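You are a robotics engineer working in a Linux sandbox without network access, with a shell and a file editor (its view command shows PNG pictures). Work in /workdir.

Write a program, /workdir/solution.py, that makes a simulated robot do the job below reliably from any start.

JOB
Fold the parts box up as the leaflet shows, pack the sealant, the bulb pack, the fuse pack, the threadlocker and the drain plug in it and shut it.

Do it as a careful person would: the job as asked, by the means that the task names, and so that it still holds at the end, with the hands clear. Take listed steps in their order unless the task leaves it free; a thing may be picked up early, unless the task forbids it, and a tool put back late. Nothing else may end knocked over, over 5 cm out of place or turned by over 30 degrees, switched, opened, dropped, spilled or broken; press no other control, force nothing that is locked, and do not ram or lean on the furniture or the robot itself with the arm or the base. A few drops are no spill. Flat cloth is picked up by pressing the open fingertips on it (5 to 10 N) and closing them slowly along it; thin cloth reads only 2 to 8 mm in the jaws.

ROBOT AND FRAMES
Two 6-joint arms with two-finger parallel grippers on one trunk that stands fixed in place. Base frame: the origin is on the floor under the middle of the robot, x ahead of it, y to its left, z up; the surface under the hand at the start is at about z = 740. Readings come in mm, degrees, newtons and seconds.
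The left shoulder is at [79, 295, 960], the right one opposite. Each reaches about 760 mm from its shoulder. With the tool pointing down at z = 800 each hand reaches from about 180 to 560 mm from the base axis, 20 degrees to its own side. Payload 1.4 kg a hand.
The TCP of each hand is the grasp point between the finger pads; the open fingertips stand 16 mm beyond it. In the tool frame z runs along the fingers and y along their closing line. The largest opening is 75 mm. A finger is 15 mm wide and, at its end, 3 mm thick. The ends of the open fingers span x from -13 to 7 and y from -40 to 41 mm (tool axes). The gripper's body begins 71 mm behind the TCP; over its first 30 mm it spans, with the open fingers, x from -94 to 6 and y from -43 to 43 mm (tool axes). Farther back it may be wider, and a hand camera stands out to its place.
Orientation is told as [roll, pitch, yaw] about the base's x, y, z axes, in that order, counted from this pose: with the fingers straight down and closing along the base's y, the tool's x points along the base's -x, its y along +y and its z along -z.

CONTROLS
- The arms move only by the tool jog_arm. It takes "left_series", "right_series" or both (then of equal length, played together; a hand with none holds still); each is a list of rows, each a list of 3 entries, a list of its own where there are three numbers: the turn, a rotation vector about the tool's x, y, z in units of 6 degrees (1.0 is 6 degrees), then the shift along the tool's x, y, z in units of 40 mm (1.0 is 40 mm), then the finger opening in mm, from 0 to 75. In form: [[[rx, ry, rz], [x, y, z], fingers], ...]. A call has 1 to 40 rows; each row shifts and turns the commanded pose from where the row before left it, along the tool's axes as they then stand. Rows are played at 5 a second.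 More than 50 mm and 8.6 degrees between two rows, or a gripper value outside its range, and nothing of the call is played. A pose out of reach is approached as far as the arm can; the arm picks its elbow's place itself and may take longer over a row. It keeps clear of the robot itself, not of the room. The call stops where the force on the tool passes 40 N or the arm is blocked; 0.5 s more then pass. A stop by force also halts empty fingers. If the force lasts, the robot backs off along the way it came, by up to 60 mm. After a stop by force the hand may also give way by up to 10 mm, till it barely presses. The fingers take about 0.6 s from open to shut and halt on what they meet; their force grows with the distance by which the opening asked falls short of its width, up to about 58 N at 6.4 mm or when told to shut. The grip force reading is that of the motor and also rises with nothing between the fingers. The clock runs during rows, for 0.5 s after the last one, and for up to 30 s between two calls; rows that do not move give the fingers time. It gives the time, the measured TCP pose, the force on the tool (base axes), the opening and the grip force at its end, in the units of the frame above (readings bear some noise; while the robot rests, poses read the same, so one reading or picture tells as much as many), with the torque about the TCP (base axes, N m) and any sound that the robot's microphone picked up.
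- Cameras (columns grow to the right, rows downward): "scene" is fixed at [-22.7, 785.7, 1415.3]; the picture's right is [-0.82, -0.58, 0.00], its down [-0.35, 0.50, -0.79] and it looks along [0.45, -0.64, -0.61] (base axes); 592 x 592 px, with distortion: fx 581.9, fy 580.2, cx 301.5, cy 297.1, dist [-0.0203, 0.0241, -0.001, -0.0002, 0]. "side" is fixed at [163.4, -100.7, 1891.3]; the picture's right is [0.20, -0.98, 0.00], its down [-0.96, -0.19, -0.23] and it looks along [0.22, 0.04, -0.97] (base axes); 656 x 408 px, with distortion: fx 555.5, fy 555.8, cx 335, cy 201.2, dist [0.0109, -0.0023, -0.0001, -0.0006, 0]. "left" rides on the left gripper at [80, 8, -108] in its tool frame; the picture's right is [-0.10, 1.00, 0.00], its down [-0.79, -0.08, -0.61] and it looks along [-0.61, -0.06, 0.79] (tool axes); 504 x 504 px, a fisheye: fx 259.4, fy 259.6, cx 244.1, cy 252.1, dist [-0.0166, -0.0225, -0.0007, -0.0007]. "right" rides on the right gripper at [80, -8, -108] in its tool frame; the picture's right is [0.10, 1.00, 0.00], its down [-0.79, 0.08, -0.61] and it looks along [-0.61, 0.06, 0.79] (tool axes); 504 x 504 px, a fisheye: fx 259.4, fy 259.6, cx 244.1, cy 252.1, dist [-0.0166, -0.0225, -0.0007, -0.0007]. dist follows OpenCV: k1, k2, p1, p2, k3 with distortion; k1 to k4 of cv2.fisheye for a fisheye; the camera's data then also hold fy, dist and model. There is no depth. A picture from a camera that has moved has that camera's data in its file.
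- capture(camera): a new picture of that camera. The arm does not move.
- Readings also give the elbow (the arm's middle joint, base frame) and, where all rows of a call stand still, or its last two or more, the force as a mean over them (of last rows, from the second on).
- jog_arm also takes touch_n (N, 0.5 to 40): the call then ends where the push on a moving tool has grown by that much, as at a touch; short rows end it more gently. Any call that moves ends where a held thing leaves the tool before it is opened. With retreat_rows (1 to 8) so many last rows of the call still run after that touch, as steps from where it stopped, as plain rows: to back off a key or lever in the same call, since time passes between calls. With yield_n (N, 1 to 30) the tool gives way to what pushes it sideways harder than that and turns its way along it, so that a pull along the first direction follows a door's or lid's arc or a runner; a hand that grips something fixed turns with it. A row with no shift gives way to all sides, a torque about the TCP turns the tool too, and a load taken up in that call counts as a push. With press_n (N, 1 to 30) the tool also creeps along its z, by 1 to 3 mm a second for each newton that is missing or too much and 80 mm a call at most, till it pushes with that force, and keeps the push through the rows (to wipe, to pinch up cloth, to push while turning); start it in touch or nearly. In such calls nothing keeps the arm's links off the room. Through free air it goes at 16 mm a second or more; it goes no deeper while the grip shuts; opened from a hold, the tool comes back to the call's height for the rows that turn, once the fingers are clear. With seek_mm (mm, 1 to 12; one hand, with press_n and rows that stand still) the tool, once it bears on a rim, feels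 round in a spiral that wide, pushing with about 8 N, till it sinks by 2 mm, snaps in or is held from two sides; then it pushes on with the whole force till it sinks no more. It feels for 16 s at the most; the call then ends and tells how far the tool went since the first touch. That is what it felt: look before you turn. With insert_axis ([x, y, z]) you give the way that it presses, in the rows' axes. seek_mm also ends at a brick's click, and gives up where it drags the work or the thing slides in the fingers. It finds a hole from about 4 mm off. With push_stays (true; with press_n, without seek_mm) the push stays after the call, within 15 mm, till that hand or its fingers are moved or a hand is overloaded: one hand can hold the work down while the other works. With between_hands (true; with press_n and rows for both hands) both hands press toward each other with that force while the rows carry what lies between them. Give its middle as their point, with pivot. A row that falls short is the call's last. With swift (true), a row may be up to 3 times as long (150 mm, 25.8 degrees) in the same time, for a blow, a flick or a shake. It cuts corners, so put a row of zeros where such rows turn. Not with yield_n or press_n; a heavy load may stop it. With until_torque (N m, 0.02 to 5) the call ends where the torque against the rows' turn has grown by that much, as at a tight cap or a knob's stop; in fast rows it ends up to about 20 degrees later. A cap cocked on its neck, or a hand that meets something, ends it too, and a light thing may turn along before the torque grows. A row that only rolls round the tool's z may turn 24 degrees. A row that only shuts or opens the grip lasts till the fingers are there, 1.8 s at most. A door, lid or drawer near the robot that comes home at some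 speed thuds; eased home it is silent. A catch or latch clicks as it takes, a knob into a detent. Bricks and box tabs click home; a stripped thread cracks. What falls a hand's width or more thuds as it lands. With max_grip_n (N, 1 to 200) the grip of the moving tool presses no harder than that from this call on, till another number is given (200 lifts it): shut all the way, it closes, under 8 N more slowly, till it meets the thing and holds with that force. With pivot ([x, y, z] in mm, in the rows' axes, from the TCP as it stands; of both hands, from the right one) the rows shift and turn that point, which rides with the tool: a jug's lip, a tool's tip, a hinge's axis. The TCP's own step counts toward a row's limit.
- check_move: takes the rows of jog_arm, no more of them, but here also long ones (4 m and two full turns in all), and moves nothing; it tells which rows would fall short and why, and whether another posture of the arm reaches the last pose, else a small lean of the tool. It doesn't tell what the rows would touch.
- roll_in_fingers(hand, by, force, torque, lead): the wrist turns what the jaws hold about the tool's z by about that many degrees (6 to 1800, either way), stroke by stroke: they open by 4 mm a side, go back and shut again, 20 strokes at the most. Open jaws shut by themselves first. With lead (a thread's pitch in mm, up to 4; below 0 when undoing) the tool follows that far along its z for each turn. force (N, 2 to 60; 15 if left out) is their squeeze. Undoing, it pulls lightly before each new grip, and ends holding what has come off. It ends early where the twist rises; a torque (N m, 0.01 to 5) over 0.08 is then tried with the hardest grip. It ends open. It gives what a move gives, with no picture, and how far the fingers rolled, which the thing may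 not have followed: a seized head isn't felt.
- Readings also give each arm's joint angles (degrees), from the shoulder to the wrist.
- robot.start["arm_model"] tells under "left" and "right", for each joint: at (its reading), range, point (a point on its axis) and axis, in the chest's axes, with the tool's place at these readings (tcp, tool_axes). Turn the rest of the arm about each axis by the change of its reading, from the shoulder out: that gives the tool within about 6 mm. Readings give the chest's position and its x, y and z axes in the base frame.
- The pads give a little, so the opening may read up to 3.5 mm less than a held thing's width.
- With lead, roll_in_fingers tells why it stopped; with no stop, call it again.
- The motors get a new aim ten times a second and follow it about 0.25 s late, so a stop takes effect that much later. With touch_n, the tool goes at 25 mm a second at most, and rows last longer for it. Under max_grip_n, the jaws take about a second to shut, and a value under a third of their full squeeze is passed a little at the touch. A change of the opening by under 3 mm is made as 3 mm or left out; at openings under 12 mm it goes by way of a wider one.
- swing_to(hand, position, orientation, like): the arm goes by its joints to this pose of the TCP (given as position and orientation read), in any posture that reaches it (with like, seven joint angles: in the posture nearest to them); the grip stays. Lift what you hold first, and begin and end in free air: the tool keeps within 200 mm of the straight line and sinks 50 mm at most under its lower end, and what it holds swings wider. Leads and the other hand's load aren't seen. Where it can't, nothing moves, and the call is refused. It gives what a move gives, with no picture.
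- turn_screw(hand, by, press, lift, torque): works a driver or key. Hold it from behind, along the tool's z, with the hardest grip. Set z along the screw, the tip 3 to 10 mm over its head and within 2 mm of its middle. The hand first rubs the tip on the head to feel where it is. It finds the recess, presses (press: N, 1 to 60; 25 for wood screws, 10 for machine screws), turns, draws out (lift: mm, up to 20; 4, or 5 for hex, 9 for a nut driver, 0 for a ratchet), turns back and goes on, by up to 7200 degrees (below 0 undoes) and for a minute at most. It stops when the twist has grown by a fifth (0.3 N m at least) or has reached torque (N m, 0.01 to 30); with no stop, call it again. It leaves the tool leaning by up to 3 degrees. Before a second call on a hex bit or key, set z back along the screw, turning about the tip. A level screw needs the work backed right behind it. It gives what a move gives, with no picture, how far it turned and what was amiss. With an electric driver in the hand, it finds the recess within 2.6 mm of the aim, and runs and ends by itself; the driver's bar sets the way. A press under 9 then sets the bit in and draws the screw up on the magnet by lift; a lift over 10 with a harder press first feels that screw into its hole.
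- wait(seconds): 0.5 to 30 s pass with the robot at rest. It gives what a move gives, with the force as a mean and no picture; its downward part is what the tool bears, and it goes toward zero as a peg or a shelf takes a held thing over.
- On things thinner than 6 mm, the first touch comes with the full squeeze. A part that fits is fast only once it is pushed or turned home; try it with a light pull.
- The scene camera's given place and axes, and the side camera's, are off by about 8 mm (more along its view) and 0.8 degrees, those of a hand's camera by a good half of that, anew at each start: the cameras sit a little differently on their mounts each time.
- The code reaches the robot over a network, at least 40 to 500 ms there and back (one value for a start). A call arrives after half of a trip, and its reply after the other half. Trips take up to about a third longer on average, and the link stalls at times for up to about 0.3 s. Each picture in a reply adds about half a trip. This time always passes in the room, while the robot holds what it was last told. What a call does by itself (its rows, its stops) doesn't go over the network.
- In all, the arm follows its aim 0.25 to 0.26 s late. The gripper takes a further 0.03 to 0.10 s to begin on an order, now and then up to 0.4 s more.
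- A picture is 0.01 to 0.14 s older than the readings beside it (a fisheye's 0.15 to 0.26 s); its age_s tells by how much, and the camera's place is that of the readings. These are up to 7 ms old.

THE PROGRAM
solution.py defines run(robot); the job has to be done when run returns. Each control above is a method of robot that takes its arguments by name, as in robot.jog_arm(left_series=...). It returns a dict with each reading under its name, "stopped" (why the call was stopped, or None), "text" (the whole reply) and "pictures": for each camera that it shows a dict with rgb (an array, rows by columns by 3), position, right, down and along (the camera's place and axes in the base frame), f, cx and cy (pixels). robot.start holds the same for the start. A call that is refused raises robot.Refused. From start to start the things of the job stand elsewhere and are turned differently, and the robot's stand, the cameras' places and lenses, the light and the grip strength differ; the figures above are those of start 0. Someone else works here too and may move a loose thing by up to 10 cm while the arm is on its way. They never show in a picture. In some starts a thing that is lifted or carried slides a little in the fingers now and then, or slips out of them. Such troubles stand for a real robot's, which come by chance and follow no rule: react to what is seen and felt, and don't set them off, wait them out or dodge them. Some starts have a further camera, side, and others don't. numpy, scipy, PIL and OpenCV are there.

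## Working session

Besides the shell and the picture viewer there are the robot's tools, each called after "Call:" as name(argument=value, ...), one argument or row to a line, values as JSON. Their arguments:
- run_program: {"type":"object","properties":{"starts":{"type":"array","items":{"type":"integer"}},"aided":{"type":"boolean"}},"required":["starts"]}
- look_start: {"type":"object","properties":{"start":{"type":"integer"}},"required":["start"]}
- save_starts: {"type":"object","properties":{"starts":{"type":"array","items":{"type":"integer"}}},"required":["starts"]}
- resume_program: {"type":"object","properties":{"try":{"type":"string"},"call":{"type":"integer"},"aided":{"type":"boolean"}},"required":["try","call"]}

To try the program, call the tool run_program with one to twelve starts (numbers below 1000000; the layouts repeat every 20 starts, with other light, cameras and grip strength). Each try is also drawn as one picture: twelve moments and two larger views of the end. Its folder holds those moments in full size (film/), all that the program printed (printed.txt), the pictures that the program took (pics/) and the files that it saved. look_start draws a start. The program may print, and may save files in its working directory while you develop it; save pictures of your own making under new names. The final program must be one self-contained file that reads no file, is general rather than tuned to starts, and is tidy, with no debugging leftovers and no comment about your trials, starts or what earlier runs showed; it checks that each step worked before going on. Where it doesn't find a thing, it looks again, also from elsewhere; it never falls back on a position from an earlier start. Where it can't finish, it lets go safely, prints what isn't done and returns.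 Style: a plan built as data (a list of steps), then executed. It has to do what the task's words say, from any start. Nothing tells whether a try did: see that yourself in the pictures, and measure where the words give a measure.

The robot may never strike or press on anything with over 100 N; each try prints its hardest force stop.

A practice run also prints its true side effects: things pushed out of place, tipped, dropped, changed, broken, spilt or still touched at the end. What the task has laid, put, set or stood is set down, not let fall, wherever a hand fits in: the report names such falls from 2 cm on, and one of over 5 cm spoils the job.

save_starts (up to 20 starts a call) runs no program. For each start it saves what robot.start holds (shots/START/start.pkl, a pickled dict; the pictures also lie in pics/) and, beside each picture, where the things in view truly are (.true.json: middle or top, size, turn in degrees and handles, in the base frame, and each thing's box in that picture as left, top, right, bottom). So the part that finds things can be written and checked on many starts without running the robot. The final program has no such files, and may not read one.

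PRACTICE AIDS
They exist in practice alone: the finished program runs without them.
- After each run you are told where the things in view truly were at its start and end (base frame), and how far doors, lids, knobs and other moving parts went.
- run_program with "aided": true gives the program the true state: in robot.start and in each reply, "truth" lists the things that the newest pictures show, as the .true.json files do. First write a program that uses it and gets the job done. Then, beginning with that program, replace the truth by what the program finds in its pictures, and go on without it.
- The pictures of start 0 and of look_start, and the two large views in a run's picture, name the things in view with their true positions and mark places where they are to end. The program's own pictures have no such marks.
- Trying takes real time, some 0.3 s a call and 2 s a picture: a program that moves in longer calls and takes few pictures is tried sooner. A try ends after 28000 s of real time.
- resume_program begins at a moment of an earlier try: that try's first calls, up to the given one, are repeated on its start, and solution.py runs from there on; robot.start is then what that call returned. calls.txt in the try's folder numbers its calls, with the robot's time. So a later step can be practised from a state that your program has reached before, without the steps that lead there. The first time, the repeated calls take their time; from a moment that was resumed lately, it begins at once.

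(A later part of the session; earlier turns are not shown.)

```bash
cd /workdir/dev; sed -n '260,480p' ../src/p3_vision.py; cat sv3.py | head -40
```

```text
        """A picture of convex shapes (points from the middle, and a value), each drawn over those before."""
        count = int(half / self.step)
        picture = np.zeros((2 * count + 1, 2 * count + 1), np.float32)
        for points, value in shapes:
            corners = np.int32(16 * (points[:, 1::-1] / self.step + count))
            cv2.fillConvexPoly(picture, cv2.convexHull(corners), value, shift=4)
        return picture

    def best_match(self, pose, yaws, score_of):
        """Turns and shifts a pose to where `score_of` (a turned pose, to a score for each grid point) is highest."""
        best = -np.inf, pose
        for yaw in yaws:
            turned = about(pose[:3, 3], Z, yaw) @ pose
            score = score_of(turned)
            if score.max() > best[0]:
                best = score.max(), frame(turned[:3, :3], self.points[np.unravel_index(score.argmax(), score.shape)])
        return best


WHOLE_TABLE = Grid((120, -690), (840, 690), 3.0)
FAR_TABLE = Grid((170, -621), (840, 621), 3.0)
SURE_TABLE = Grid((300, -520), (700, 520), 12.0)


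def table_colour(view):
    shown, *layers = SURE_TABLE.laid(view)
    if shown.sum() < 20:
        return 0, 0, 0
    warm, far = abs(layers[1]), np.linalg.norm(SURE_TABLE.points - view.eye, axis=2)
    grey = shown & (warm <= np.percentile(warm[shown], 15) + 0.08)
    return [np.median(layer[grey & (far <= np.median(far[grey]))]) for layer in layers]


def matched(evidence, stamp):
    return cv2.filter2D(np.float32(evidence), -1, np.float32(stamp), borderType=cv2.BORDER_CONSTANT)


def shadow_of(points, view):
    """Where the lines of sight through the points meet the table."""
    sight = points - view.eye
    return view.eye + sight * ((TABLE - view.eye[2]) / np.minimum(sight[:, 2:], -20))


def corners_of(low, high):
    return np.array([[x, y, z] for x in (low[0], high[0]) for y in (low[1], high[1]) for z in (low[2], high[2])], float)


def search_box(box, views, yaws):
    """The place on the table where the box's outline best covers what has the card's colour in the views."""
    grounds = [WHOLE_TABLE.ground(view) for view in views]
    cards = [np.where((g.warm > 0.25) & (g.warm < 1.0) & (abs(g.green) < 0.2), 1, -1) * g.shown for g in grounds]

    def score_of(pose):
        panels = [apply(T, np.pad(panel.outline, ((0, 0), (0, 1))))
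                  for panel, T in zip(PANELS.values(), Box(pose, box.angles).frames())]
        stamps = [WHOLE_TABLE.stamp([(shadow_of(points, view) - pose[:3, 3], 1) for points in panels], 375) for view in views]
        return sum(map(matched, cards, stamps))

    return Box(WHOLE_TABLE.best_match(box.pose, yaws, score_of)[1], box.angles)


def middle_of(grounds, layer):
    """The median of one layer over the views that show each point."""
    stack = np.ma.array([layer(ground) for ground in grounds], mask=[~ground.shown for ground in grounds])
    return np.ma.median(stack, axis=0).filled(0)


def outlined(pose, near, far, half):
    return apply(pose, corners_of((near, -half, 0), (far, half, 0)))


STAND_HALF, STAND_LEAN, STAND_LENGTH = 212.0, 26.0, 305.0


def find_stand(views):
    """The middle of the front edge of the leaflet's white stand, or None."""
    grounds = [WHOLE_TABLE.ground(view) for view in views]
    pale = np.clip(middle_of(grounds, lambda g: np.where(g.warm < 0.25, g.light + g.warm, 0)), -0.1, 0.3)

    def score_of(pose):
        shapes = [(outlined(pose, -12, 18, STAND_HALF + 25), -1), (outlined(pose, 1.5, 18, STAND_HALF), 1)]
        stamp = WHOLE_TABLE.stamp(shapes, 250)
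        score = matched(pale, np.where(stamp > 0, 1 / (stamp > 0).sum(), stamp / (stamp < 0).sum()))
        return score * (WHOLE_TABLE.points[..., 0] > 400)

    score, pose = WHOLE_TABLE.best_match(np.eye(4), np.arange(-35, 36, 1.0), score_of)
    return pose if score > 0.09 else None


def find_table_edge(views):
    """The x of the table's near edge, where the warmer floor begins; 0 if it does not show."""
    grid = Grid((147, -500), (348, 500), 3.0)
    warm = middle_of([grid.ground(view) for view in views], lambda g: g.warm)
    step = np.median(warm[:-2] - warm[2:], axis=1)
    return grid.points[step.argmax() + 1, 0, 0] if step.max() > 0.02 else 0.0


# ---------------------------------------------------------------- the things to pack

# `hue` is the main colour as (warm, green). Each shape has its corners and what it shows of that hue
# and of brightness, from -1 to 1. `grip` is where along its length the thing is taken.
# `upside_down` has the shapes of a thing that has fallen on its top.
Kind = namedtuple("Kind", "length width height hue shapes grip small upside_down", defaults=(0, False, None))


def slab(near, far, half, low, high):
    return corners_of((near, -half, low), (far, half, high))


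def drum(radius, low, high):
    return np.array([[*(radius * vec(*cos_sin(angle))), z] for angle in range(0, 360, 30) for z in (low, high)])


def carton(length, width, height, hue, band):
    """A carton whose top has a band across one end and a bar code in a corner of the other; its bottom is plain."""
    x, y = length / 2, width / 2
    plain = [(slab(-x - 7, x + 7, y + 7, 0, height), -1, 0), (slab(-x, x, y, 0, height), 0.4, 0),
             (slab(-x, x, y, height, height), 1, 0)]
    printed = [(slab(-x, -0.4 * x, y, height, height), -0.5, band),
               (corners_of((0.5 * x, -0.78 * y, height), (0.9 * x, -0.14 * y, height)), -2, 0)]
    return Kind(length, width, height, hue, plain + printed, upside_down=plain)


KINDS = {
    "sealant": carton(105, 30, 22, (0.95, 0.36), -0.6),
    "bulb pack": carton(70, 36, 23, (-0.94, -0.06), 1),
    "fuse pack": carton(60, 40, 18, (-0.19, 0.64), 1),
    "threadlocker": Kind(83, 32, 20, (0.94, -0.44), [
        (slab(-48, 16, 23, 2, 18), -1, 0), (slab(9, 38, 4.5, 8, 14), -0.5, 1.5), (slab(-41, 9, 15, 4, 17), 1, 0),
        (slab(-34, 0, 10, 20, 20), -0.3, 0.5)], -16),
    "drain plug": Kind(20, 20, 23, (0.4, -0.08), [
        (drum(17, 0, 20), -0.3, 0), (drum(10, 0, 9), 0, -0.5), (drum(10.5, 10.5, 11.5), 1.5, 0), (drum(6.5, 12, 23), -0.3, 0),
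        (drum(6.5, 23, 23), -0.3, 0.7)], small=True)}


def hue_share(kind, ground):
    """How much of the thing's own colour each point of the ground has, from 0 to 1."""
    warm, green = np.array(kind.hue) / norm(kind.hue) ** 2
    along, across = ground.warm * warm + ground.green * green, ground.warm * green - ground.green * warm
    return np.clip(1.8 * (along - 2.5 * abs(across)), 0, 1)


def fit_thing(kind, views, near, yaw=None):
    """How well the thing fits near that point (and heading, if one is given), from 0 to 1, and its pose there."""
    views = sorted((view for view in views if view.shows(near[None])[0]), key=lambda view: norm(view.eye - near))[:3]
    if not views:
        return 0.0, None
    half = kind.length / 2 + 60
    grid = Grid(near[:2] - half - 25, near[:2] + half + 25, 1.0 if kind.small else 1.5)
    grounds = [grid.ground(view) for view in views]
    layers = [(g.shown * (2 * hue_share(kind, g) - 1), g.shown * np.clip(g.light / 0.3, -1, 1)) for g in grounds]
    close = np.linalg.norm(grid.points[..., :2] - near[:2], axis=2) < 14 + kind.length / 5 * (yaw is None)

    def score_of(pose):
        score, best, bare = 0, 0, 0
        for view, (hue, light) in zip(views, layers):
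            cast = [(shadow_of(apply(pose, corners), view) - pose[:3, 3], *rest) for corners, *rest in kind.shapes]
            hues, lights = (grid.stamp([(shape[0], shape[k]) for shape in cast], half) for k in (1, 2))
            score += matched(hue, hues) + matched(light, lights)
            best, bare = best + abs(hues).sum() + abs(lights).sum(), bare - hues.sum()
        return (score - bare) / (best - bare) * close

    pose = frame(rz(yaw or 0), (*near[:2], TABLE))
    if yaw is None and not kind.small:
        pose = grid.best_match(pose, range(0, 360, 15), score_of)[1]
    fit = grid.best_match(pose, [0] if kind.small else range(-10, 11, 2), score_of)
    if fit[0] < 0.55 and kind.upside_down:
        other = fit_thing(kind._replace(shapes=kind.upside_down, upside_down=None), views, near, yaw)
        return other if other[0] > max(0.5, fit[0] + 0.15) else fit
    return fit


def search_thing(kind, views, grid, taken=(), tries=5):
    """The best fit of a thing among the spots of the grid that have its colour and none of it round them."""
    share = middle_of([grid.ground(view, 0.55 * kind.height) for view in views], lambda g: hue_share(kind, g))
    outer = kind.length / 2 + 14
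    stamp = grid.stamp([(drum(outer + 12, 0, 0), -1), (drum(outer, 0, 0), 0), (drum(0.6 * kind.width, 0, 0), 1)], outer + 15)
    score = matched(share, np.where(stamp > 0, 1 / (stamp > 0).sum(), 3 * stamp / (stamp < 0).sum()))
    for middle, radius in taken:
        score[np.linalg.norm(grid.points - middle, axis=2) < radius] = 0
    best = 0.0, None
    for _ in range(tries):
        if score.max() < 0.02 or best[0] > 0.55:
            break
        spot = grid.points[np.unravel_index(score.argmax(), score.shape)]
        score[np.linalg.norm(grid.points - spot, axis=2) < outer] = 0
        quality, pose = fit_thing(kind, views, spot + Z * kind.height / 2)
        if quality > best[0] and all(norm(pose[:3, 3] - middle) > radius - 10 for middle, radius in taken):
            best = quality, pose
    return best


def search_speck(views, grid, box, blocks):
    """How much the best spot off the blocks looks like a small steel thing that lies anyhow, and its pose.
    Such a thing is grey against the card and, with its shadow, dark against the table."""
    def spread(image, by, how):
        return how(image, size=2 * round(by / grid.step) + 1)

    odd, seen, shape = 0, 0, grid.points.shape[:2]
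    for view, (on_card, height) in itertools.product(views, ((True, 13), (False, 3))):
        ground, behind = grid.ground(view, height), shadow_of((grid.points + height * Z).reshape(-1, 3), view)
        panel, beyond = first_panel(box.frames(), view.eye, behind)
        hidden = np.any([view.hidden_by(behind, low - 3, high + (3, 3, 1), pose) for low, high, pose in blocks], axis=0)
        plain = (((panel >= 0) == on_card) & (beyond > -25) & ~hidden).reshape(shape)
        plain = spread(plain, 3, ndimage.minimum_filter) & ground.shown
        if on_card:
            odd += plain * np.clip(1.6 - 4 * ground.warm, 0, 1)
        else:
            light = np.where(plain, ground.light, -9)
            around = spread(spread(light, 16, ndimage.maximum_filter), 16, ndimage.minimum_filter)
            odd += plain * np.clip(4 * (around - light) - 0.3, 0, 1)
        seen += plain * 1.0
    disc = grid.stamp([(drum(11, 0, 0), 1)], 13)
    share = matched(odd, disc) / np.maximum(matched(seen, disc), 0.8 * disc.sum())
    ring = grid.stamp([(drum(30, 0, 0), 1), (drum(27, 0, 0), 0)], 32)
    return grid.best_match(frame(), [0], lambda _: share - ndimage.maximum_filter(share, footprint=ring))


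"""survey quality of things"""
from sv1 import *
from lg import load2,view_at
import lib
def survey_views(run):
    L=load2(run);caps=[i for i,(n,k,r) in L.items() if n=='capture' and k['camera'] in SIDE]
    late=next(L[i][1]['extra'] for i in L if L[i][1].get('extra') and L[i][1]['extra']['box'] is not None);V=[];T={}
    for i in caps[:20]:
        for h in SIDE: L[i][1]['extra']['arms'][h]['errors']=late['arms'][h]['errors']
        V.append(view_at(L[i]));T.update({t['name']:t for t in L[i][2]['truth']})
    return [v for v in V if v.eye[2]>TABLE+270],T
if __name__=='__main__':
  for p in sys.argv[1:]:
    for d in sorted(glob.glob('/workdir/runs/'+p+'*')):
        run=d.split('/')[-1]
        try: V,T=survey_views(run)
        except Exception as e: print(run,'--');continue
        o=[];tk=[]
        if len(V)<4: continue
        for n,kind in KINDS.items():
            q,P=search_thing(kind,V,FAR_TABLE,tk);c=vec(*T[n]['centre'])
            q2,P2=search_thing(kind,V,FAR_TABLE,tk+[(c*(1,1,0)+740*Z,kind.length/2+30)])
            tk.append((apply(P,kind.grip*X),kind.width/2+18))
            o.append(f"{n[:4]} {q:.2f} e{norm(P[:2,3]-c[:2]):.0f} ({q2:.2f}{r1(P2[:2,3]) if q2>.25 else ''})")
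        print(run,*o,sep=' | ')
```

```bash
cd /workdir/dev; python -c "
from lg import *
L=load2('105_start94');ims=[]
for i in range(1,70):
    n,k,r=L[i]
    if n=='capture':
        v=view_at(L[i]);P=np.array([[298,-254,755.]])
        if v.shows(P)[0]:
            u=v.pixels(P)[0];f=norm(P-v.eye);h=int(260*130/f);m=cv2.getRectSubPix(v.lens['rgb'],(2*h,2*h),tuple(map(float,u)));m=cv2.resize(m[::-1,::-1,::-1],(260,260),interpolation=cv2.INTER_CUBIC).copy();cv2.putText(m,f'{i} {k[\"camera\"]}',(3,15),0,.5,(0,255,255),1);ims.append(m)
sheet(ims[:10],5)"
```

```text
(no output)
```

View /workdir/v/m.png

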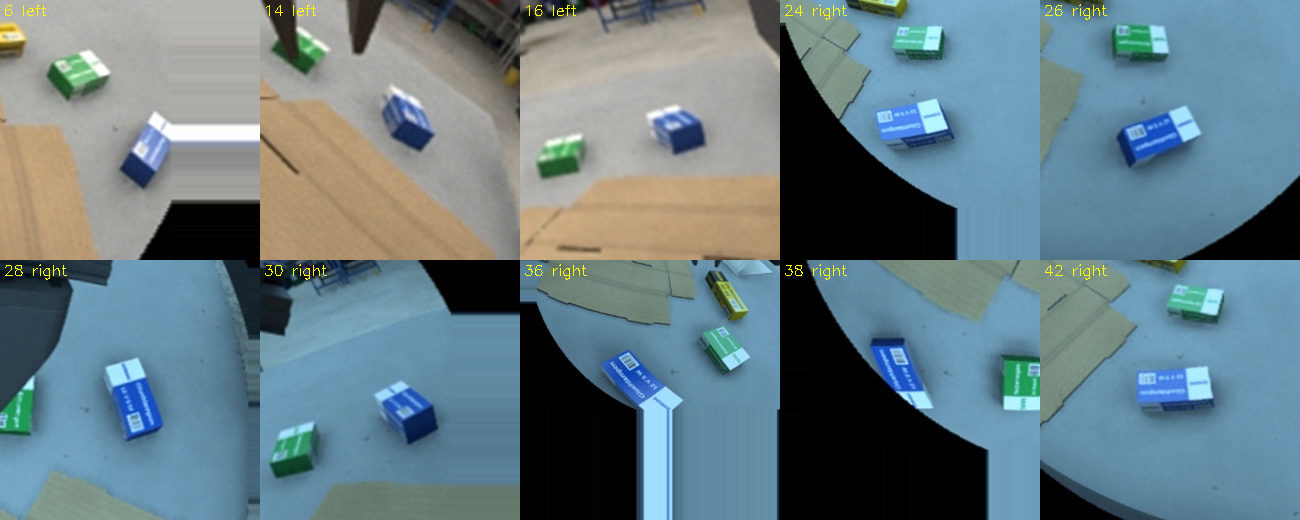

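```bash
cd /workdir/dev; cat > tc1.py <<'EOF'
from lg import *
def new(view):
    shown, *layers = SURE_TABLE.laid(view)
    if shown.sum() < 20: return 0, 0, 0
    warm, far = layers[1], np.linalg.norm(SURE_TABLE.points - view.eye, axis=2)
    grey = shown & (abs(warm - np.percentile(warm[shown], 15,method='nearest')) < 0.08)
    return [np.median(layer[grey & (far <= np.median(far[grey]))]) for layer in layers]
for p in sys.argv[1:]:
  for d in sorted(glob.glob('/workdir/runs/'+p+'*')):
    run=d.split('/')[-1];L=load2(run);o=[run]
    for h in SIDE:
        I=[i for i,(n,k,r) in L.items() if n=='capture' and k['camera']==h][:110];V=[view_at(L[i]) for i in I]
        A=np.array([table_colour(v) for v in V]);B=np.array([new(v) for v in V]);m=np.median(B,0)
        o.append(f"{h[0]} w{m[1]:.2f} g{m[2]:.2f} old off {(abs(A[:,1]-m[1])>.1).sum()} new off {[(i,round(float(b),2)) for i,b in zip(I,B[:,1]-m[1]) if abs(b)>.1][:4]}")
    print(*o,sep=' | ',flush=True)
EOF
(python tc1.py 105 > /tmp/a.txt & python tc1.py 099 > /tmp/b.txt; wait); cat /tmp/a.txt /tmp/b.txt; python - <<'EOF'
import pickle,glob,numpy as np
print(len(glob.glob('/workdir/shots/*')))
EOF
```

```text
105_start80 | l w-0.01 g0.02 old off 0 new off [] | r w-0.10 g0.03 old off 2 new off [(210, 0.42), (222, 0.22), (226, 0.42), (242, 0.21)]
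105_start81 | l w0.07 g0.01 old off 0 new off [] | r w0.03 g0.01 old off 1 new off [(222, 0.42)]
105_start83 | l w0.01 g0.02 old off 0 new off [(338, 0.31)] | r w-0.00 g-0.00 old off 1 new off [(189, 0.42), (206, 0.22)]
105_start85 | l w-0.02 g0.02 old off 0 new off [(334, 0.19)] | r w0.04 g0.04 old off 1 new off [(184, 0.42)]
105_start89 | l w0.10 g0.01 old off 1 new off [(365, 0.41)] | r w-0.01 g0.02 old off 1 new off [(215, 0.42)]
105_start92 | l w-0.01 g0.01 old off 1 new off [(374, 0.42)] | r w0.05 g0.01 old off 1 new off [(224, 0.42), (240, 0.28)]
105_start94 | l w0.03 g0.01 old off 0 new off [] | r w-0.49 g0.09 old off 99 new off []
105_start96 | l w0.11 g0.01 old off 0 new off [] | r w0.07 g0.03 old off 7 new off [(204, 0.4), (221, 0.4), (239, 0.4), (260, 0.39)]
105_start97 | l w0.09 g0.01 old off 0 new off [] | r w-0.02 g0.03 old off 1 new off [(227, 0.42)]
105_start98 | l w0.06 g0.03 old off 2 new off [(174, 0.41), (192, 0.41)] | r w0.00 g0.02 old off 1 new off [(353, 0.42)]
099_start46 | l w0.00 g0.03 old off 0 new off [] | r w-0.02 g0.03 old off 1 new off [(173, 0.43)]
099_start62 | l w-0.14 g0.03 old off 0 new off [(333, 0.26)] | r w-0.00 g0.02 old off 1 new off [(197, 0.42)]
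099_start64 | l w0.03 g0.02 old off 0 new off [(323, 0.16)] | r w-0.09 g0.01 old off 1 new off [(191, 0.43)]
099_start67 | l w0.10 g0.02 old off 0 new off [] | r w0.03 g0.02 old off 1 new off [(201, 0.43), (217, 0.25)]
099_start68 | l w0.06 g0.02 old off 0 new off [] | r w0.02 g0.03 old off 1 new off [(181, 0.42)]
099_start69 | l w0.07 g0.02 old off 0 new off [] | r w0.04 g0.01 old off 1 new off [(202, 0.42)]
099_start72 | l w-0.03 g0.02 old off 0 new off [] | r w0.02 g0.02 old off 1 new off [(232, 0.42)]
099_start78 | l w-0.06 g0.04 old off 1 new off [(183, 0.42)] | r w-0.03 g0.02 old off 0 new off [(321, 0.22)]
20
```

```bash
cd /workdir/dev; python lg.py 105_start96 187 210 | cut -c1-200; echo; for r in 105_start98 105_start80 105_start85; do sed -n '/^\[8\]/,/^\[10\]/p' ../runs/$r/notes.txt | grep -v scores | cut -c1-100; done
```

```text
187 go_to:1188 l 20 [-46.2 378.  200.5] [-46.  363.8 200.5] miss [0, 1, 1] F [0, 0, -2] w 14.2 0.0   
188 approach:1338 r 19 [-163.8  -61.1   39.2] [-94.6 -61.1  35.8] miss [-2, -1, -1] F [1, 0, 2] w 69.3 0.0   
189 cap r true [375, -40] 0 est [373.5 -39.5 739.3] {'IW': 19, 'flap': 18, 'FS': 95}
190 break_crease:1523 r 2 [-163.9  -61.4   14. ] [-94.6 -61.2  10.7] miss [-2, -1, 0] F [0, 1, 3] w 69.3 0.1   
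191 break_crease:1524 r 6 [-163.   -63.5   -2.3] [-94.  -63.1   0.3] miss [-1, -3, -1] F [1, 1, 29] w 69.0 0.1   
192 break_crease:1525 r 5 [-155.3  -64.2   -1.8] [-96.2 -63.8   0.5] miss [-4, -4, -1] F [-7, 0, 25] w 59.1 14.7   
193 break_crease:1526 r 14 [-123.7  -63.3   21.3] [-98.1 -62.6   1.6] miss [5, -3, -9] F [-9, -2, 18] w 32.3 0.0   
194 break_crease:1528 r 15 [-155.6  -64.1   83.8] [-94.9 -64.   50.4] miss [-2, -4, -1] F [2, 1, 0] w 69.3 0.0   
195 cap r true [376, -39] 0 est [373.3 -39.8 739.3] {'NS': 11, 'IW': 19, 'flap': 18, 'FS': 95}
196 measure:1326 r 8 [ -6.2 -18.7 159.7] [  7.2 -23.6 159.8] miss [0, -1, 0] F [-1, -1, -2] w 14.2 0.1   
197 cap r true [376, -39] 0 est [377.9 -39.7 739.6] {'FS': 95, 'FFE': -40, 'NS': 11, 'IW': 19, 'flap': 18}
198 go_to:1188 r 15 [ -47.  -283.3  199.1] [ -46.8 -297.5  199.1] miss [-2, 0, -1] F [4, 1, 1] w 14.2 0.0   
199 approach:1338 l 17 [ 9.6 54.5 77.2] [-14.5  54.4  77.3] miss [-2, -1, -2] F [0, 1, 1] w 24.1 0.0   
200 cap l true [376, -39] 0 est [375.9 -42.9 739.6] {'FS': 95, 'FBE': -42, 'NS': 11, 'NWi': 16, 'FWi': 15}
201 press_card:1468 l 4 [ 9.1 57.6 13.6] [-15.   57.6  13.9] miss [-3, 2, -2] F [-1, 1, 2] w 24.1 0.0   
202 press_card:1469 l 6 [ 5.4 60.8  1.5] [-18.7  60.8   1.9] miss [-7, 5, -4] F [1, 1, 25] w 24.1 0.1   
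203 approach:1338 r 21 [-164.3  -53.1   53.3] [-90.5 -50.9  49.8] miss [-1, -3, 0] F [2, 0, -2] w 73.9 0.1   
204 cap r true [376, -39] 0 est [374.5 -39.3 739.8] {'NS': 11, 'FS': 95, 'FBE': -42}
205 fold_over:1561 r 3 [-167.3  -52.5    9.4] [-93.5 -50.    6.1] miss [-4, -2, 0] F [-1, -2, 6] w 73.9 0.1   
206 fold_over:1562 r 13 [-60.3 -45.4  56.7] [ 13.2 -43.3  64.3] miss [37, 5, 13] F [-4, -1, 1] w 73.9 0.1   
207 fold_over:1564 r 3 [-56.9 -47.   44.1] [ 16.6 -45.2  51.7] miss [37, 3, 10] F [-1, -1, 2] w 73.9 0.1   
208 fold_over:1564 r 2 [-90.4 -50.8  38.4] [-16.6 -48.5  36.7] miss [4, -1, 0] F [0, -1, 2] w 73.9 0.1   
209 fold_over:1564 r 1 [-94.5 -50.6  37.8] [-20.7 -48.4  34.7] miss [0, 0, -2] F [-2, -1, 0] w 73.9 0.0   
210 fold_over:1564 r 2 [-89.9 -53.   34.9] [-16.2 -50.5  30.7] miss [-5, -3, -2] F [-2, 0, 0] w 73.9 0.0   

[8] @151 t405 lift the near side [392, 39] 1
  #160 ok 116/0.92 e [-3, 0] NS20(14)~5
[9] @160 t427 fold up the near side [395, 38] 0
  #170 ok 103/0.89 e [1, 5]
  #188 ok 128/0.92 NS17(14) NFE0(0) NBE0(0)
  #190 ok 200/0.92 NS18(14)~5 NFE0 NBE0(0)
  FAILED
[9] @190 t500 fold up the near side [378, 37] 0
  #209 ok 122/0.92 NS96(95) NFE-37(-39) NBE-41(-41)
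[10] @209 t546 turn in the far back ear [379, 40] 0
[8] @193 t442 lift the near side [368, -36] -1
  #202 ok 131/0.99 e [-3, -1] NS16(13)~3
[9] @202 t464 fold up the near side [369, -35] -1
  #222 ok 132/0.97 NS16(14) NFE0(0) NBE0(0)
  #224 ok 234/0.98 NS16(14)~4 NFE0 NBE0(0)
  FAILED
[9] @224 t521 fold up the near side [373, -34] -1
  #242 ok 129/0.98 NS96(95) NFE-38(-39) NBE-40(-41)
[10] @242 t564 turn in the far back ear [373, -35] 0
[8] @156 t378 lift the near side [369, -39] -1
  #159 ok 129/0.95 e [-3, 3]
  #165 ok 140/0.94 e [-4, 2] NS10(6)
  #167 ok 225/0.94 e [2, 2] NS10(6)~4
  FAILED
[8] @167 t403 lift the near side [373, -37] -1
  #169 ok 119/0.96 e [-2, 3]
  #176 ok 127/0.93 e [-3, 2] NS26(21)~5
[9] @176 t419 fold up the near side [371, -36] -1
  #200 ok 130/0.97 NS96(95) NFE-39(-40) NBE-41(-41)
[10] @200 t474 turn in the far back ear [375, -37] 0
```

```bash
cd /workdir/dev; cat > ck9.py <<'EOF'
from lg import *
rows={}
for p in sys.argv[1:]:
  for d in sorted(glob.glob('/workdir/runs/'+p+'*')):
    run=d.split('/')[-1];L=load2(run);N=open(d+'/notes.txt').read()
    for m in re.finditer(r'^\[\d+\] @(\d+) t\d+ lift the (inner wall|\w+ side|\w+ wing|flap)',N,re.M):
        i=int(m[1]);n=m[2];J=[j for j in range(i+1,min(i+45,max(L)+1)) if L[j][1]['at'].startswith('break_crease')][:5]
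        if len(J)<4: continue
        h='left' if 'left_series' in L[J[0]][1] else 'right'
        t=next((g[n] for j in range(J[3],min(J[3]+12,max(L)+1)) if L[j][0]=='capture' for g in [truth_into(Box(np.eye(4)),L[j][2]['truth'])] if n in g),None)
        e=next((L[j][1]['after'].angles[n] for j in range(J[3],J[3]+12) if 'after' in L[j][1]),None)
        rows.setdefault(n,[]).append(f"{run[9:]}:{L[J[2]][2][h+'_grip_width']:.0f}>{L[J[3]][2][h+'_grip_width']:.0f}{'!' if L[J[3]][2]['stopped'] else ''} {e:.0f}({'?' if t is None else round(t)})")
for n,r in rows.items(): print(n,*r,sep=' | ')
EOF
python ck9.py 099 105
```

```text
inner wall | 46:67>46 21(20) | 62:66>47 19(19) | 64:67>46 22(20) | 67:67>46 19(18) | 68:67>46 20(19) | 69:67>46 21(20) | 72:65>46 20(18) | 78:68>46 23(21) | 80:66>46 21(20) | 81:67>46 18(18) | 83:66>46 21(20) | 85:67>46 21(20) | 89:67>46 20(19) | 92:66>46 21(20) | 96:66>46 20(19) | 97:68>47 20(20) | 98:68>47 20(19)
far side | 46:56>49 18(17) | 62:59>26 12(10) | 62:55>48 25(23) | 64:58>49 19(17) | 67:56>28 10(8) | 67:60>48 24(22) | 68:61>34 15(14) | 69:58>48 18(17) | 72:60>31 13(11) | 72:58>47 26(25) | 78:61>20 15(13) | 80:58>49 17(17) | 81:62>20 14(12) | 81:60>48 26(24) | 83:57>48! 11(12) | 83:57>48 27(26) | 85:60>49 18(16) | 89:62>31 13(12) | 89:59>48 25(25) | 92:59>49 19(17) | 96:57>0 11(9) | 96:57>48 25(24) | 97:63>32 16(15) | 98:60>37 15(14)
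far wing | 46:55>22 16(16) | 62:52>28 14(14) | 62:52>40 31(27) | 64:51>41 23(18) | 67:54>30 20(17) | 68:49>41 21(18) | 69:55>10 16(14) | 72:52>30 14(14) | 78:55>24 16(15) | 80:54>30 15(16) | 81:55>32 14(14) | 83:51>41 19(18) | 85:52>24 15(14) | 89:52>14 8(8) | 89:53>41 27(22) | 92:50>25 12(13) | 92:50>40 30(26) | 96:53>27 15(15) | 97:51>41 21(18) | 98:56>30 17(17)
flap | 46:53>41 19(18) | 62:53>41 18(18) | 64:53>41 18(18) | 67:54>41 20(19) | 68:54>41 20(19) | 69:53>41 19(18) | 72:53>41 18(18) | 78:55>41 18(19) | 80:54>41 17(18) | 81:54>41 19(19) | 83:53>41 18(18) | 85:53>41 17(17) | 89:53>41 18(17) | 92:52>41 18(18) | 96:54>41 18(18) | 97:52>41 20(19) | 98:55>41 18(19)
near wing | 46:53>41 15(18) | 62:52>41 26(16) | 64:50>41 20(17) | 67:52>41 18(17) | 68:49>41 18(16) | 69:50>41 20(16) | 72:53>41 22(18) | 78:48>41 19(17) | 80:52>41 23(18) | 81:51>41 21(17) | 83:53>41 18(18) | 85:52>41 20(17) | 89:51>41 18(16) | 92:52>41 19(16) | 96:51>41 20(16) | 97:53>42 19(18) | 98:50>41 23(18)
near side | 46:58>49 19(16) | 62:61>48 23(17) | 64:60>43 19(14) | 67:60>27 17(14) | 68:58>38 19(14) | 69:58>49 20(16) | 72:69>69 2(0) | 72:69>69 19(16) | 72:62>44 19(16) | 78:58>49 22(16) | 80:58>41 16(13) | 81:62>32 17(14) | 83:60>35 19(15) | 85:59>15 10(6) | 85:58>48 26(21) | 89:59>34 19(14) | 92:59>41 17(14) | 96:59>32 14(11) | 97:56>49 21(16) | 98:60>41 20(14)
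```

Call:
save_starts(
  starts=[100,101,102,103,104,105,106,107,108,109,110,111,112,113,114,115,116,117,118,94],
)

```text
shots/100: start.pkl, pics/000_scene.true.json, pics/000_right.true.json, pics/000_left.true.json, pics/000_side.true.json
shots/101: start.pkl, pics/000_scene.true.json, pics/000_right.true.json, pics/000_left.true.json, pics/000_side.true.json
shots/102: start.pkl, pics/000_scene.true.json, pics/000_right.true.json, pics/000_left.true.json, pics/000_side.true.json
shots/103: start.pkl, pics/000_scene.true.json, pics/000_right.true.json, pics/000_left.true.json, pics/000_side.true.json
shots/104: start.pkl, pics/000_scene.true.json, pics/000_right.true.json, pics/000_left.true.json, pics/000_side.true.json
shots/105: start.pkl, pics/000_scene.true.json, pics/000_right.true.json, pics/000_left.true.json, pics/000_side.true.json
shots/106: start.pkl, pics/000_scene.true.json, pics/000_right.true.json, pics/000_left.true.json, pics/000_side.true.json
shots/107: start.pkl, pics/000_scene.true.json, pics/000_right.true.json, pics/000_left.true.json, pics/000_side.true.json
shots/108: start.pkl, pics/000_scene.true.json, pics/000_right.true.json, pics/000_left.true.json, pics/000_side.true.json
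shots/109: start.pkl, pics/000_scene.true.json, pics/000_right.true.json, pics/000_left.true.json, pics/000_side.true.json
shots/110: start.pkl, pics/000_scene.true.json, pics/000_right.true.json, pics/000_left.true.json, pics/000_side.true.json
shots/111: start.pkl, pics/000_scene.true.json, pics/000_right.true.json, pics/000_left.true.json, pics/000_side.true.json
shots/112: start.pkl, pics/000_scene.true.json, pics/000_right.true.json, pics/000_left.true.json, pics/000_side.true.json
shots/113: start.pkl, pics/000_scene.true.json, pics/000_right.true.json, pics/000_left.true.json, pics/000_side.true.json
shots/114: start.pkl, pics/000_scene.true.json, pics/000_right.true.json, pics/000_left.true.json, pics/000_side.true.json
shots/115: start.pkl, pics/000_scene.true.json, pics/000_right.true.json, pics/000_left.true.json, pics/000_side.true.json
shots/116: start.pkl, pics/000_scene.true.json, pics/000_right.true.json, pics/000_left.true.json, pics/000_side.true.json
shots/117: start.pkl, pics/000_scene.true.json, pics/000_right.true.json, pics/000_left.true.json, pics/000_side.true.json
shots/118: start.pkl, pics/000_scene.true.json, pics/000_right.true.json, pics/000_left.true.json, pics/000_side.true.json
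shots/94: start.pkl, pics/000_scene.true.json, pics/000_right.true.json, pics/000_left.true.json, pics/000_side.true.json
```

```bash
cd /workdir/dev; cat > /tmp/e4.py <<'EOF'
from ed import *
sub('p3','''def table_colour(view):
''','''def table_colour(view):
    """The bare table's shade and colour. Whatever the camera's cast, it is the coolest of the wide surfaces."""
''')
sub('p3','''    warm, far = abs(layers[1]), np.linalg.norm(SURE_TABLE.points - view.eye, axis=2)
    grey = shown & (warm <= np.percentile(warm[shown], 15) + 0.08)
''','''    warm, far = layers[1], np.linalg.norm(SURE_TABLE.points - view.eye, axis=2)
    grey = shown & (abs(warm - np.percentile(warm[shown], 15, method="nearest")) < 0.08)
''')
cut('p6','''        self.bench.approach(arm, lambda: rolled(6, wide, 35))''','    def fold_over','''        for last in (False, True):
            self.bench.approach(arm, lambda: rolled(6, wide, 35))
            self.bench.move(arm, rolled(6, wide, 9), step=20)
            self.bench.move(arm, rolled(4, wide), rolled(0, wide, force=press), step=4)
            self.bench.move(arm, rolled(0, tight, force=press, command=0), still=4, max_grip_n=17)
            self.bench.move(arm, *(rolled(by, tight, force=np.interp(by, (24, 42), (press, press - 6)), command=0)
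                                   for by in range(3, angle + 1, 3)), step=12)
            slipped = arm.width < panel.length - 7
            self.bench.move(arm, rolled(angle, tight, force=press - 9, command=wide), rolled(angle, wide),
                            rolled(angle - 10, wide, 50), step=15, still=2, max_grip_n=200)
            if last or not slipped:
                break
            self.bench.measure(arm, [{name: LIFTED}])

''')
sub('p6','''SPINE = ''','''LIFTED = (-2, 50)                                       # the angles that a panel may keep once it has been lifted
SPINE = ''')
sub('p8','[{name: (-2, 50)}]','[{name: LIFTED}]')
sub('p8','''end, f"lift the {name}")''','''end,
                Need(f"lift the {name}", {name: 24}))''',2)
sub('p8','needs="roll the inner wall in"','needs=Need("roll the inner wall in", {"inner wall": 160})')
sub('p8',''' needs="tuck the lid in"''','''
         needs=Need("tuck the lid in", {"lid": 81})''')
sub('p8','''Chore = namedtuple(''','''Need = namedtuple("Need", "title kept")
Chore = namedtuple(''')
sub('p8','''    def holds(self, step):
''','''    def holds(self, step):
        """Whether the creases stand as a step is to leave them, or as a later one needs them."""
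''')
sub('p8','not self.holds(STEPS[step.needs]) and not self.achieve(STEPS[step.needs], 2)','not self.holds(step.needs) and not self.achieve(STEPS[step.needs.title], 2)')
EOF
PYTHONPATH=. python /tmp/e4.py; cat > cm1.py <<'EOF'
from lib import *
import glob
rows=[]
for d in sorted(glob.glob('/workdir/shots/*'),key=lambda d:int(d.split('/')[-1])):
    s=pickle.load(open(d+'/start.pkl','rb'))
    for h in SIDE:
        p=s['pictures'][h];a=Arm(h,s);v=View(p,camera_pose(p),a.balls());c=table_colour(v)
        g=p['rgb'].mean(2).astype(np.float32);m=np.zeros(g.shape,np.uint8);cv2.circle(m,(g.shape[1]//2,g.shape[0]//2),int(.45*g.shape[0]),1,-1);m=m>0
        noise=1.48*np.median(abs(g-cv2.GaussianBlur(g,(0,0),1.5))[m&(g>70)])
        gr=lambda s:np.percentile(np.hypot(*np.gradient(cv2.GaussianBlur(g,(0,0),s)))[m],99.5)
        rows.append((d.split('/')[-1]+h[0],math.exp(c[0])-8,c[1],c[2],noise,gr(.5)/gr(2),p['f'],(p['rgb'].max(2)[m]>250).mean()))
print(len(rows))
for k,n in enumerate('bright warm green noise sharp f sat'.split(),1):
    r=sorted(rows,key=lambda x:x[k]);print(n,'med %.2f'%r[len(r)//2][k],*[f'{x[0]}:{x[k]:.2f}' for x in r[:5]],'...',*[f'{x[0]}:{x[k]:.2f}' for x in r[-5:]])
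EOF
python cm1.py
```

```text
80
bright med 166.47 108r:135.28 5r:136.92 1r:137.62 109r:138.14 102r:139.01 ... 4l:190.21 13r:190.47 4r:191.52 107r:191.58 118r:203.58
warm med 0.01 94r:-0.49 115r:-0.07 115l:-0.07 15r:-0.07 8r:-0.05 ... 2l:0.08 12r:0.08 0r:0.08 9r:0.09 114l:0.10
green med 0.02 100l:-0.01 2r:-0.00 103l:-0.00 14r:0.00 112r:0.00 ... 104r:0.04 17l:0.04 4r:0.04 11r:0.04 94r:0.09
noise med 1.59 13l:0.83 113l:0.86 11l:0.90 107l:0.96 106r:0.97 ... 12l:2.40 15r:2.43 2r:2.43 116r:2.55 16r:2.81
sharp med 2.05 105l:1.72 0r:1.73 13r:1.74 104r:1.75 1l:1.77 ... 101r:2.40 4r:2.40 2l:2.49 115r:2.50 12r:2.58
f med 259.40 0l:259.40 0r:259.40 1l:259.40 1r:259.40 2l:259.40 ... 116r:259.40 117l:259.40 117r:259.40 118l:259.40 118r:259.40
sat med 0.00 1l:0.00 1r:0.00 5r:0.00 11r:0.00 13l:0.00 ... 118r:0.04 116l:0.06 103l:0.09 106l:0.10 11l:0.13
```

```bash
cd /workdir/dev; python -c "
from lg import *
ims=[]
for s,h in ((94,'right'),(14,'right'),(114,'right'),(94,'left'),(11,'left')):
    p=pickle.load(open(f'/workdir/shots/{s}/start.pkl','rb'))['pictures'][h];m=cv2.resize(p['rgb'][::-1,::-1,::-1],(260,260)).copy();cv2.putText(m,f'{s}{h}',(3,15),0,.5,(0,255,255),1);ims.append(m)
sheet(ims,5)"
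```

```text
(no output)
```

View /workdir/v/m.png

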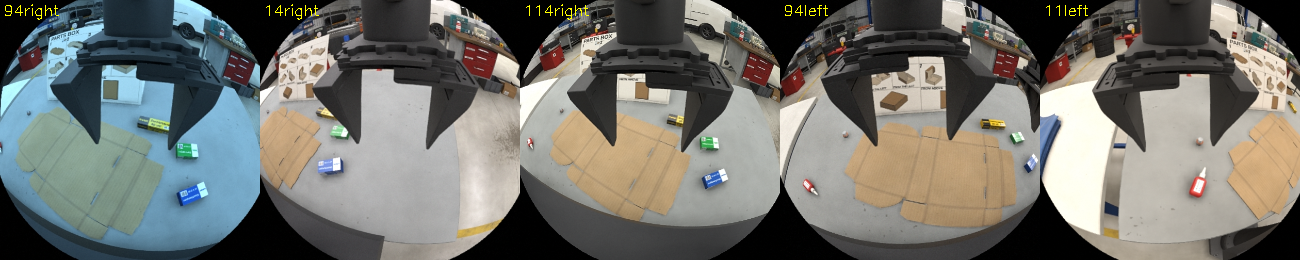

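Call:
save_starts(
  starts=[120,121,122,123,124,125,126,127,128,129,130,131,132,133,134,135,136,137,138,139],
)

```text
shots/120: start.pkl, pics/000_scene.true.json, pics/000_right.true.json, pics/000_left.true.json, pics/000_side.true.json
shots/121: start.pkl, pics/000_scene.true.json, pics/000_right.true.json, pics/000_left.true.json, pics/000_side.true.json
shots/122: start.pkl, pics/000_scene.true.json, pics/000_right.true.json, pics/000_left.true.json, pics/000_side.true.json
shots/123: start.pkl, pics/000_scene.true.json, pics/000_right.true.json, pics/000_left.true.json, pics/000_side.true.json
shots/124: start.pkl, pics/000_scene.true.json, pics/000_right.true.json, pics/000_left.true.json, pics/000_side.true.json
shots/125: start.pkl, pics/000_scene.true.json, pics/000_right.true.json, pics/000_left.true.json, pics/000_side.true.json
shots/126: start.pkl, pics/000_scene.true.json, pics/000_right.true.json, pics/000_left.true.json, pics/000_side.true.json
shots/127: start.pkl, pics/000_scene.true.json, pics/000_right.true.json, pics/000_left.true.json, pics/000_side.true.json
shots/128: start.pkl, pics/000_scene.true.json, pics/000_right.true.json, pics/000_left.true.json, pics/000_side.true.json
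shots/129: start.pkl, pics/000_scene.true.json, pics/000_right.true.json, pics/000_left.true.json, pics/000_side.true.json
shots/130: start.pkl, pics/000_scene.true.json, pics/000_right.true.json, pics/000_left.true.json, pics/000_side.true.json
shots/131: start.pkl, pics/000_scene.true.json, pics/000_right.true.json, pics/000_left.true.json, pics/000_side.true.json
shots/132: start.pkl, pics/000_scene.true.json, pics/000_right.true.json, pics/000_left.true.json, pics/000_side.true.json
shots/133: start.pkl, pics/000_scene.true.json, pics/000_right.true.json, pics/000_left.true.json, pics/000_side.true.json
shots/134: start.pkl, pics/000_scene.true.json, pics/000_right.true.json, pics/000_left.true.json, pics/000_side.true.json
shots/135: start.pkl, pics/000_scene.true.json, pics/000_right.true.json, pics/000_left.true.json, pics/000_side.true.json
shots/136: start.pkl, pics/000_scene.true.json, pics/000_right.true.json, pics/000_left.true.json, pics/000_side.true.json
shots/137: start.pkl, pics/000_scene.true.json, pics/000_right.true.json, pics/000_left.true.json, pics/000_side.true.json
shots/138: start.pkl, pics/000_scene.true.json, pics/000_right.true.json, pics/000_left.true.json, pics/000_side.true.json
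shots/139: start.pkl, pics/000_scene.true.json, pics/000_right.true.json, pics/000_left.true.json, pics/000_side.true.json
```

Call:
save_starts(
  starts=[140,141,142,143,144,145,146,147,148,149,150,151,152,153,154,155,156,157,158,159],
)

```text
shots/140: start.pkl, pics/000_scene.true.json, pics/000_right.true.json, pics/000_left.true.json, pics/000_side.true.json
shots/141: start.pkl, pics/000_scene.true.json, pics/000_right.true.json, pics/000_left.true.json, pics/000_side.true.json
shots/142: start.pkl, pics/000_scene.true.json, pics/000_right.true.json, pics/000_left.true.json, pics/000_side.true.json
shots/143: start.pkl, pics/000_scene.true.json, pics/000_right.true.json, pics/000_left.true.json, pics/000_side.true.json
shots/144: start.pkl, pics/000_scene.true.json, pics/000_right.true.json, pics/000_left.true.json, pics/000_side.true.json
shots/145: start.pkl, pics/000_scene.true.json, pics/000_right.true.json, pics/000_left.true.json, pics/000_side.true.json
shots/146: start.pkl, pics/000_scene.true.json, pics/000_right.true.json, pics/000_left.true.json, pics/000_side.true.json
shots/147: start.pkl, pics/000_scene.true.json, pics/000_right.true.json, pics/000_left.true.json, pics/000_side.true.json
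shots/148: start.pkl, pics/000_scene.true.json, pics/000_right.true.json, pics/000_left.true.json, pics/000_side.true.json
shots/149: start.pkl, pics/000_scene.true.json, pics/000_right.true.json, pics/000_left.true.json, pics/000_side.true.json
shots/150: start.pkl, pics/000_scene.true.json, pics/000_right.true.json, pics/000_left.true.json, pics/000_side.true.json
shots/151: start.pkl, pics/000_scene.true.json, pics/000_right.true.json, pics/000_left.true.json, pics/000_side.true.json
shots/152: start.pkl, pics/000_scene.true.json, pics/000_right.true.json, pics/000_left.true.json, pics/000_side.true.json
shots/153: start.pkl, pics/000_scene.true.json, pics/000_right.true.json, pics/000_left.true.json, pics/000_side.true.json
shots/154: start.pkl, pics/000_scene.true.json, pics/000_right.true.json, pics/000_left.true.json, pics/000_side.true.json
shots/155: start.pkl, pics/000_scene.true.json, pics/000_right.true.json, pics/000_left.true.json, pics/000_side.true.json
shots/156: start.pkl, pics/000_scene.true.json, pics/000_right.true.json, pics/000_left.true.json, pics/000_side.true.json
shots/157: start.pkl, pics/000_scene.true.json, pics/000_right.true.json, pics/000_left.true.json, pics/000_side.true.json
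shots/158: start.pkl, pics/000_scene.true.json, pics/000_right.true.json, pics/000_left.true.json, pics/000_side.true.json
shots/159: start.pkl, pics/000_scene.true.json, pics/000_right.true.json, pics/000_left.true.json, pics/000_side.true.json
```

Call:
save_starts(
  starts=[160,161,162,163,164,165,166,167,168,169,170,171,172,173,174,175,176,177,178,179],
)

```text
shots/160: start.pkl, pics/000_scene.true.json, pics/000_right.true.json, pics/000_left.true.json, pics/000_side.true.json
shots/161: start.pkl, pics/000_scene.true.json, pics/000_right.true.json, pics/000_left.true.json, pics/000_side.true.json
shots/162: start.pkl, pics/000_scene.true.json, pics/000_right.true.json, pics/000_left.true.json, pics/000_side.true.json
shots/163: start.pkl, pics/000_scene.true.json, pics/000_right.true.json, pics/000_left.true.json, pics/000_side.true.json
shots/164: start.pkl, pics/000_scene.true.json, pics/000_right.true.json, pics/000_left.true.json, pics/000_side.true.json
shots/165: start.pkl, pics/000_scene.true.json, pics/000_right.true.json, pics/000_left.true.json, pics/000_side.true.json
shots/166: start.pkl, pics/000_scene.true.json, pics/000_right.true.json, pics/000_left.true.json, pics/000_side.true.json
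shots/167: start.pkl, pics/000_scene.true.json, pics/000_right.true.json, pics/000_left.true.json, pics/000_side.true.json
shots/168: start.pkl, pics/000_scene.true.json, pics/000_right.true.json, pics/000_left.true.json, pics/000_side.true.json
shots/169: start.pkl, pics/000_scene.true.json, pics/000_right.true.json, pics/000_left.true.json, pics/000_side.true.json
shots/170: start.pkl, pics/000_scene.true.json, pics/000_right.true.json, pics/000_left.true.json, pics/000_side.true.json
shots/171: start.pkl, pics/000_scene.true.json, pics/000_right.true.json, pics/000_left.true.json, pics/000_side.true.json
shots/172: start.pkl, pics/000_scene.true.json, pics/000_right.true.json, pics/000_left.true.json, pics/000_side.true.json
shots/173: start.pkl, pics/000_scene.true.json, pics/000_right.true.json, pics/000_left.true.json, pics/000_side.true.json
shots/174: start.pkl, pics/000_scene.true.json, pics/000_right.true.json, pics/000_left.true.json, pics/000_side.true.json
shots/175: start.pkl, pics/000_scene.true.json, pics/000_right.true.json, pics/000_left.true.json, pics/000_side.true.json
shots/176: start.pkl, pics/000_scene.true.json, pics/000_right.true.json, pics/000_left.true.json, pics/000_side.true.json
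shots/177: start.pkl, pics/000_scene.true.json, pics/000_right.true.json, pics/000_left.true.json, pics/000_side.true.json
shots/178: start.pkl, pics/000_scene.true.json, pics/000_right.true.json, pics/000_left.true.json, pics/000_side.true.json
shots/179: start.pkl, pics/000_scene.true.json, pics/000_right.true.json, pics/000_left.true.json, pics/000_side.true.json
```

Call:
save_starts(
  starts=[180,181,182,183,184,185,186,187,188,189,190,191,192,193,194,195,196,197,198,199],
)

```text
shots/180: start.pkl, pics/000_scene.true.json, pics/000_right.true.json, pics/000_left.true.json, pics/000_side.true.json
shots/181: start.pkl, pics/000_scene.true.json, pics/000_right.true.json, pics/000_left.true.json, pics/000_side.true.json
shots/182: start.pkl, pics/000_scene.true.json, pics/000_right.true.json, pics/000_left.true.json, pics/000_side.true.json
shots/183: start.pkl, pics/000_scene.true.json, pics/000_right.true.json, pics/000_left.true.json, pics/000_side.true.json
shots/184: start.pkl, pics/000_scene.true.json, pics/000_right.true.json, pics/000_left.true.json, pics/000_side.true.json
shots/185: start.pkl, pics/000_scene.true.json, pics/000_right.true.json, pics/000_left.true.json, pics/000_side.true.json
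shots/186: start.pkl, pics/000_scene.true.json, pics/000_right.true.json, pics/000_left.true.json, pics/000_side.true.json
shots/187: start.pkl, pics/000_scene.true.json, pics/000_right.true.json, pics/000_left.true.json, pics/000_side.true.json
shots/188: start.pkl, pics/000_scene.true.json, pics/000_right.true.json, pics/000_left.true.json, pics/000_side.true.json
shots/189: start.pkl, pics/000_scene.true.json, pics/000_right.true.json, pics/000_left.true.json, pics/000_side.true.json
shots/190: start.pkl, pics/000_scene.true.json, pics/000_right.true.json, pics/000_left.true.json, pics/000_side.true.json
shots/191: start.pkl, pics/000_scene.true.json, pics/000_right.true.json, pics/000_left.true.json, pics/000_side.true.json
shots/192: start.pkl, pics/000_scene.true.json, pics/000_right.true.json, pics/000_left.true.json, pics/000_side.true.json
shots/193: start.pkl, pics/000_scene.true.json, pics/000_right.true.json, pics/000_left.true.json, pics/000_side.true.json
shots/194: start.pkl, pics/000_scene.true.json, pics/000_right.true.json, pics/000_left.true.json, pics/000_side.true.json
shots/195: start.pkl, pics/000_scene.true.json, pics/000_right.true.json, pics/000_left.true.json, pics/000_side.true.json
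shots/196: start.pkl, pics/000_scene.true.json, pics/000_right.true.json, pics/000_left.true.json, pics/000_side.true.json
shots/197: start.pkl, pics/000_scene.true.json, pics/000_right.true.json, pics/000_left.true.json, pics/000_side.true.json
shots/198: start.pkl, pics/000_scene.true.json, pics/000_right.true.json, pics/000_left.true.json, pics/000_side.true.json
shots/199: start.pkl, pics/000_scene.true.json, pics/000_right.true.json, pics/000_left.true.json, pics/000_side.true.json
```

Call:
save_starts(
  starts=[200,201,202,203,204,205,206,207,208,209,210,211,212,213,214,215,216,217,218,219],
)

```text
shots/200: start.pkl, pics/000_scene.true.json, pics/000_right.true.json, pics/000_left.true.json, pics/000_side.true.json
shots/201: start.pkl, pics/000_scene.true.json, pics/000_right.true.json, pics/000_left.true.json, pics/000_side.true.json
shots/202: start.pkl, pics/000_scene.true.json, pics/000_right.true.json, pics/000_left.true.json, pics/000_side.true.json
shots/203: start.pkl, pics/000_scene.true.json, pics/000_right.true.json, pics/000_left.true.json, pics/000_side.true.json
shots/204: start.pkl, pics/000_scene.true.json, pics/000_right.true.json, pics/000_left.true.json, pics/000_side.true.json
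shots/205: start.pkl, pics/000_scene.true.json, pics/000_right.true.json, pics/000_left.true.json, pics/000_side.true.json
shots/206: start.pkl, pics/000_scene.true.json, pics/000_right.true.json, pics/000_left.true.json, pics/000_side.true.json
shots/207: start.pkl, pics/000_scene.true.json, pics/000_right.true.json, pics/000_left.true.json, pics/000_side.true.json
shots/208: start.pkl, pics/000_scene.true.json, pics/000_right.true.json, pics/000_left.true.json, pics/000_side.true.json
shots/209: start.pkl, pics/000_scene.true.json, pics/000_right.true.json, pics/000_left.true.json, pics/000_side.true.json
shots/210: start.pkl, pics/000_scene.true.json, pics/000_right.true.json, pics/000_left.true.json, pics/000_side.true.json
shots/211: start.pkl, pics/000_scene.true.json, pics/000_right.true.json, pics/000_left.true.json, pics/000_side.true.json
shots/212: start.pkl, pics/000_scene.true.json, pics/000_right.true.json, pics/000_left.true.json, pics/000_side.true.json
shots/213: start.pkl, pics/000_scene.true.json, pics/000_right.true.json, pics/000_left.true.json, pics/000_side.true.json
shots/214: start.pkl, pics/000_scene.true.json, pics/000_right.true.json, pics/000_left.true.json, pics/000_side.true.json
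shots/215: start.pkl, pics/000_scene.true.json, pics/000_right.true.json, pics/000_left.true.json, pics/000_side.true.json
shots/216: start.pkl, pics/000_scene.true.json, pics/000_right.true.json, pics/000_left.true.json, pics/000_side.true.json
shots/217: start.pkl, pics/000_scene.true.json, pics/000_right.true.json, pics/000_left.true.json, pics/000_side.true.json
shots/218: start.pkl, pics/000_scene.true.json, pics/000_right.true.json, pics/000_left.true.json, pics/000_side.true.json
shots/219: start.pkl, pics/000_scene.true.json, pics/000_right.true.json, pics/000_left.true.json, pics/000_side.true.json
```

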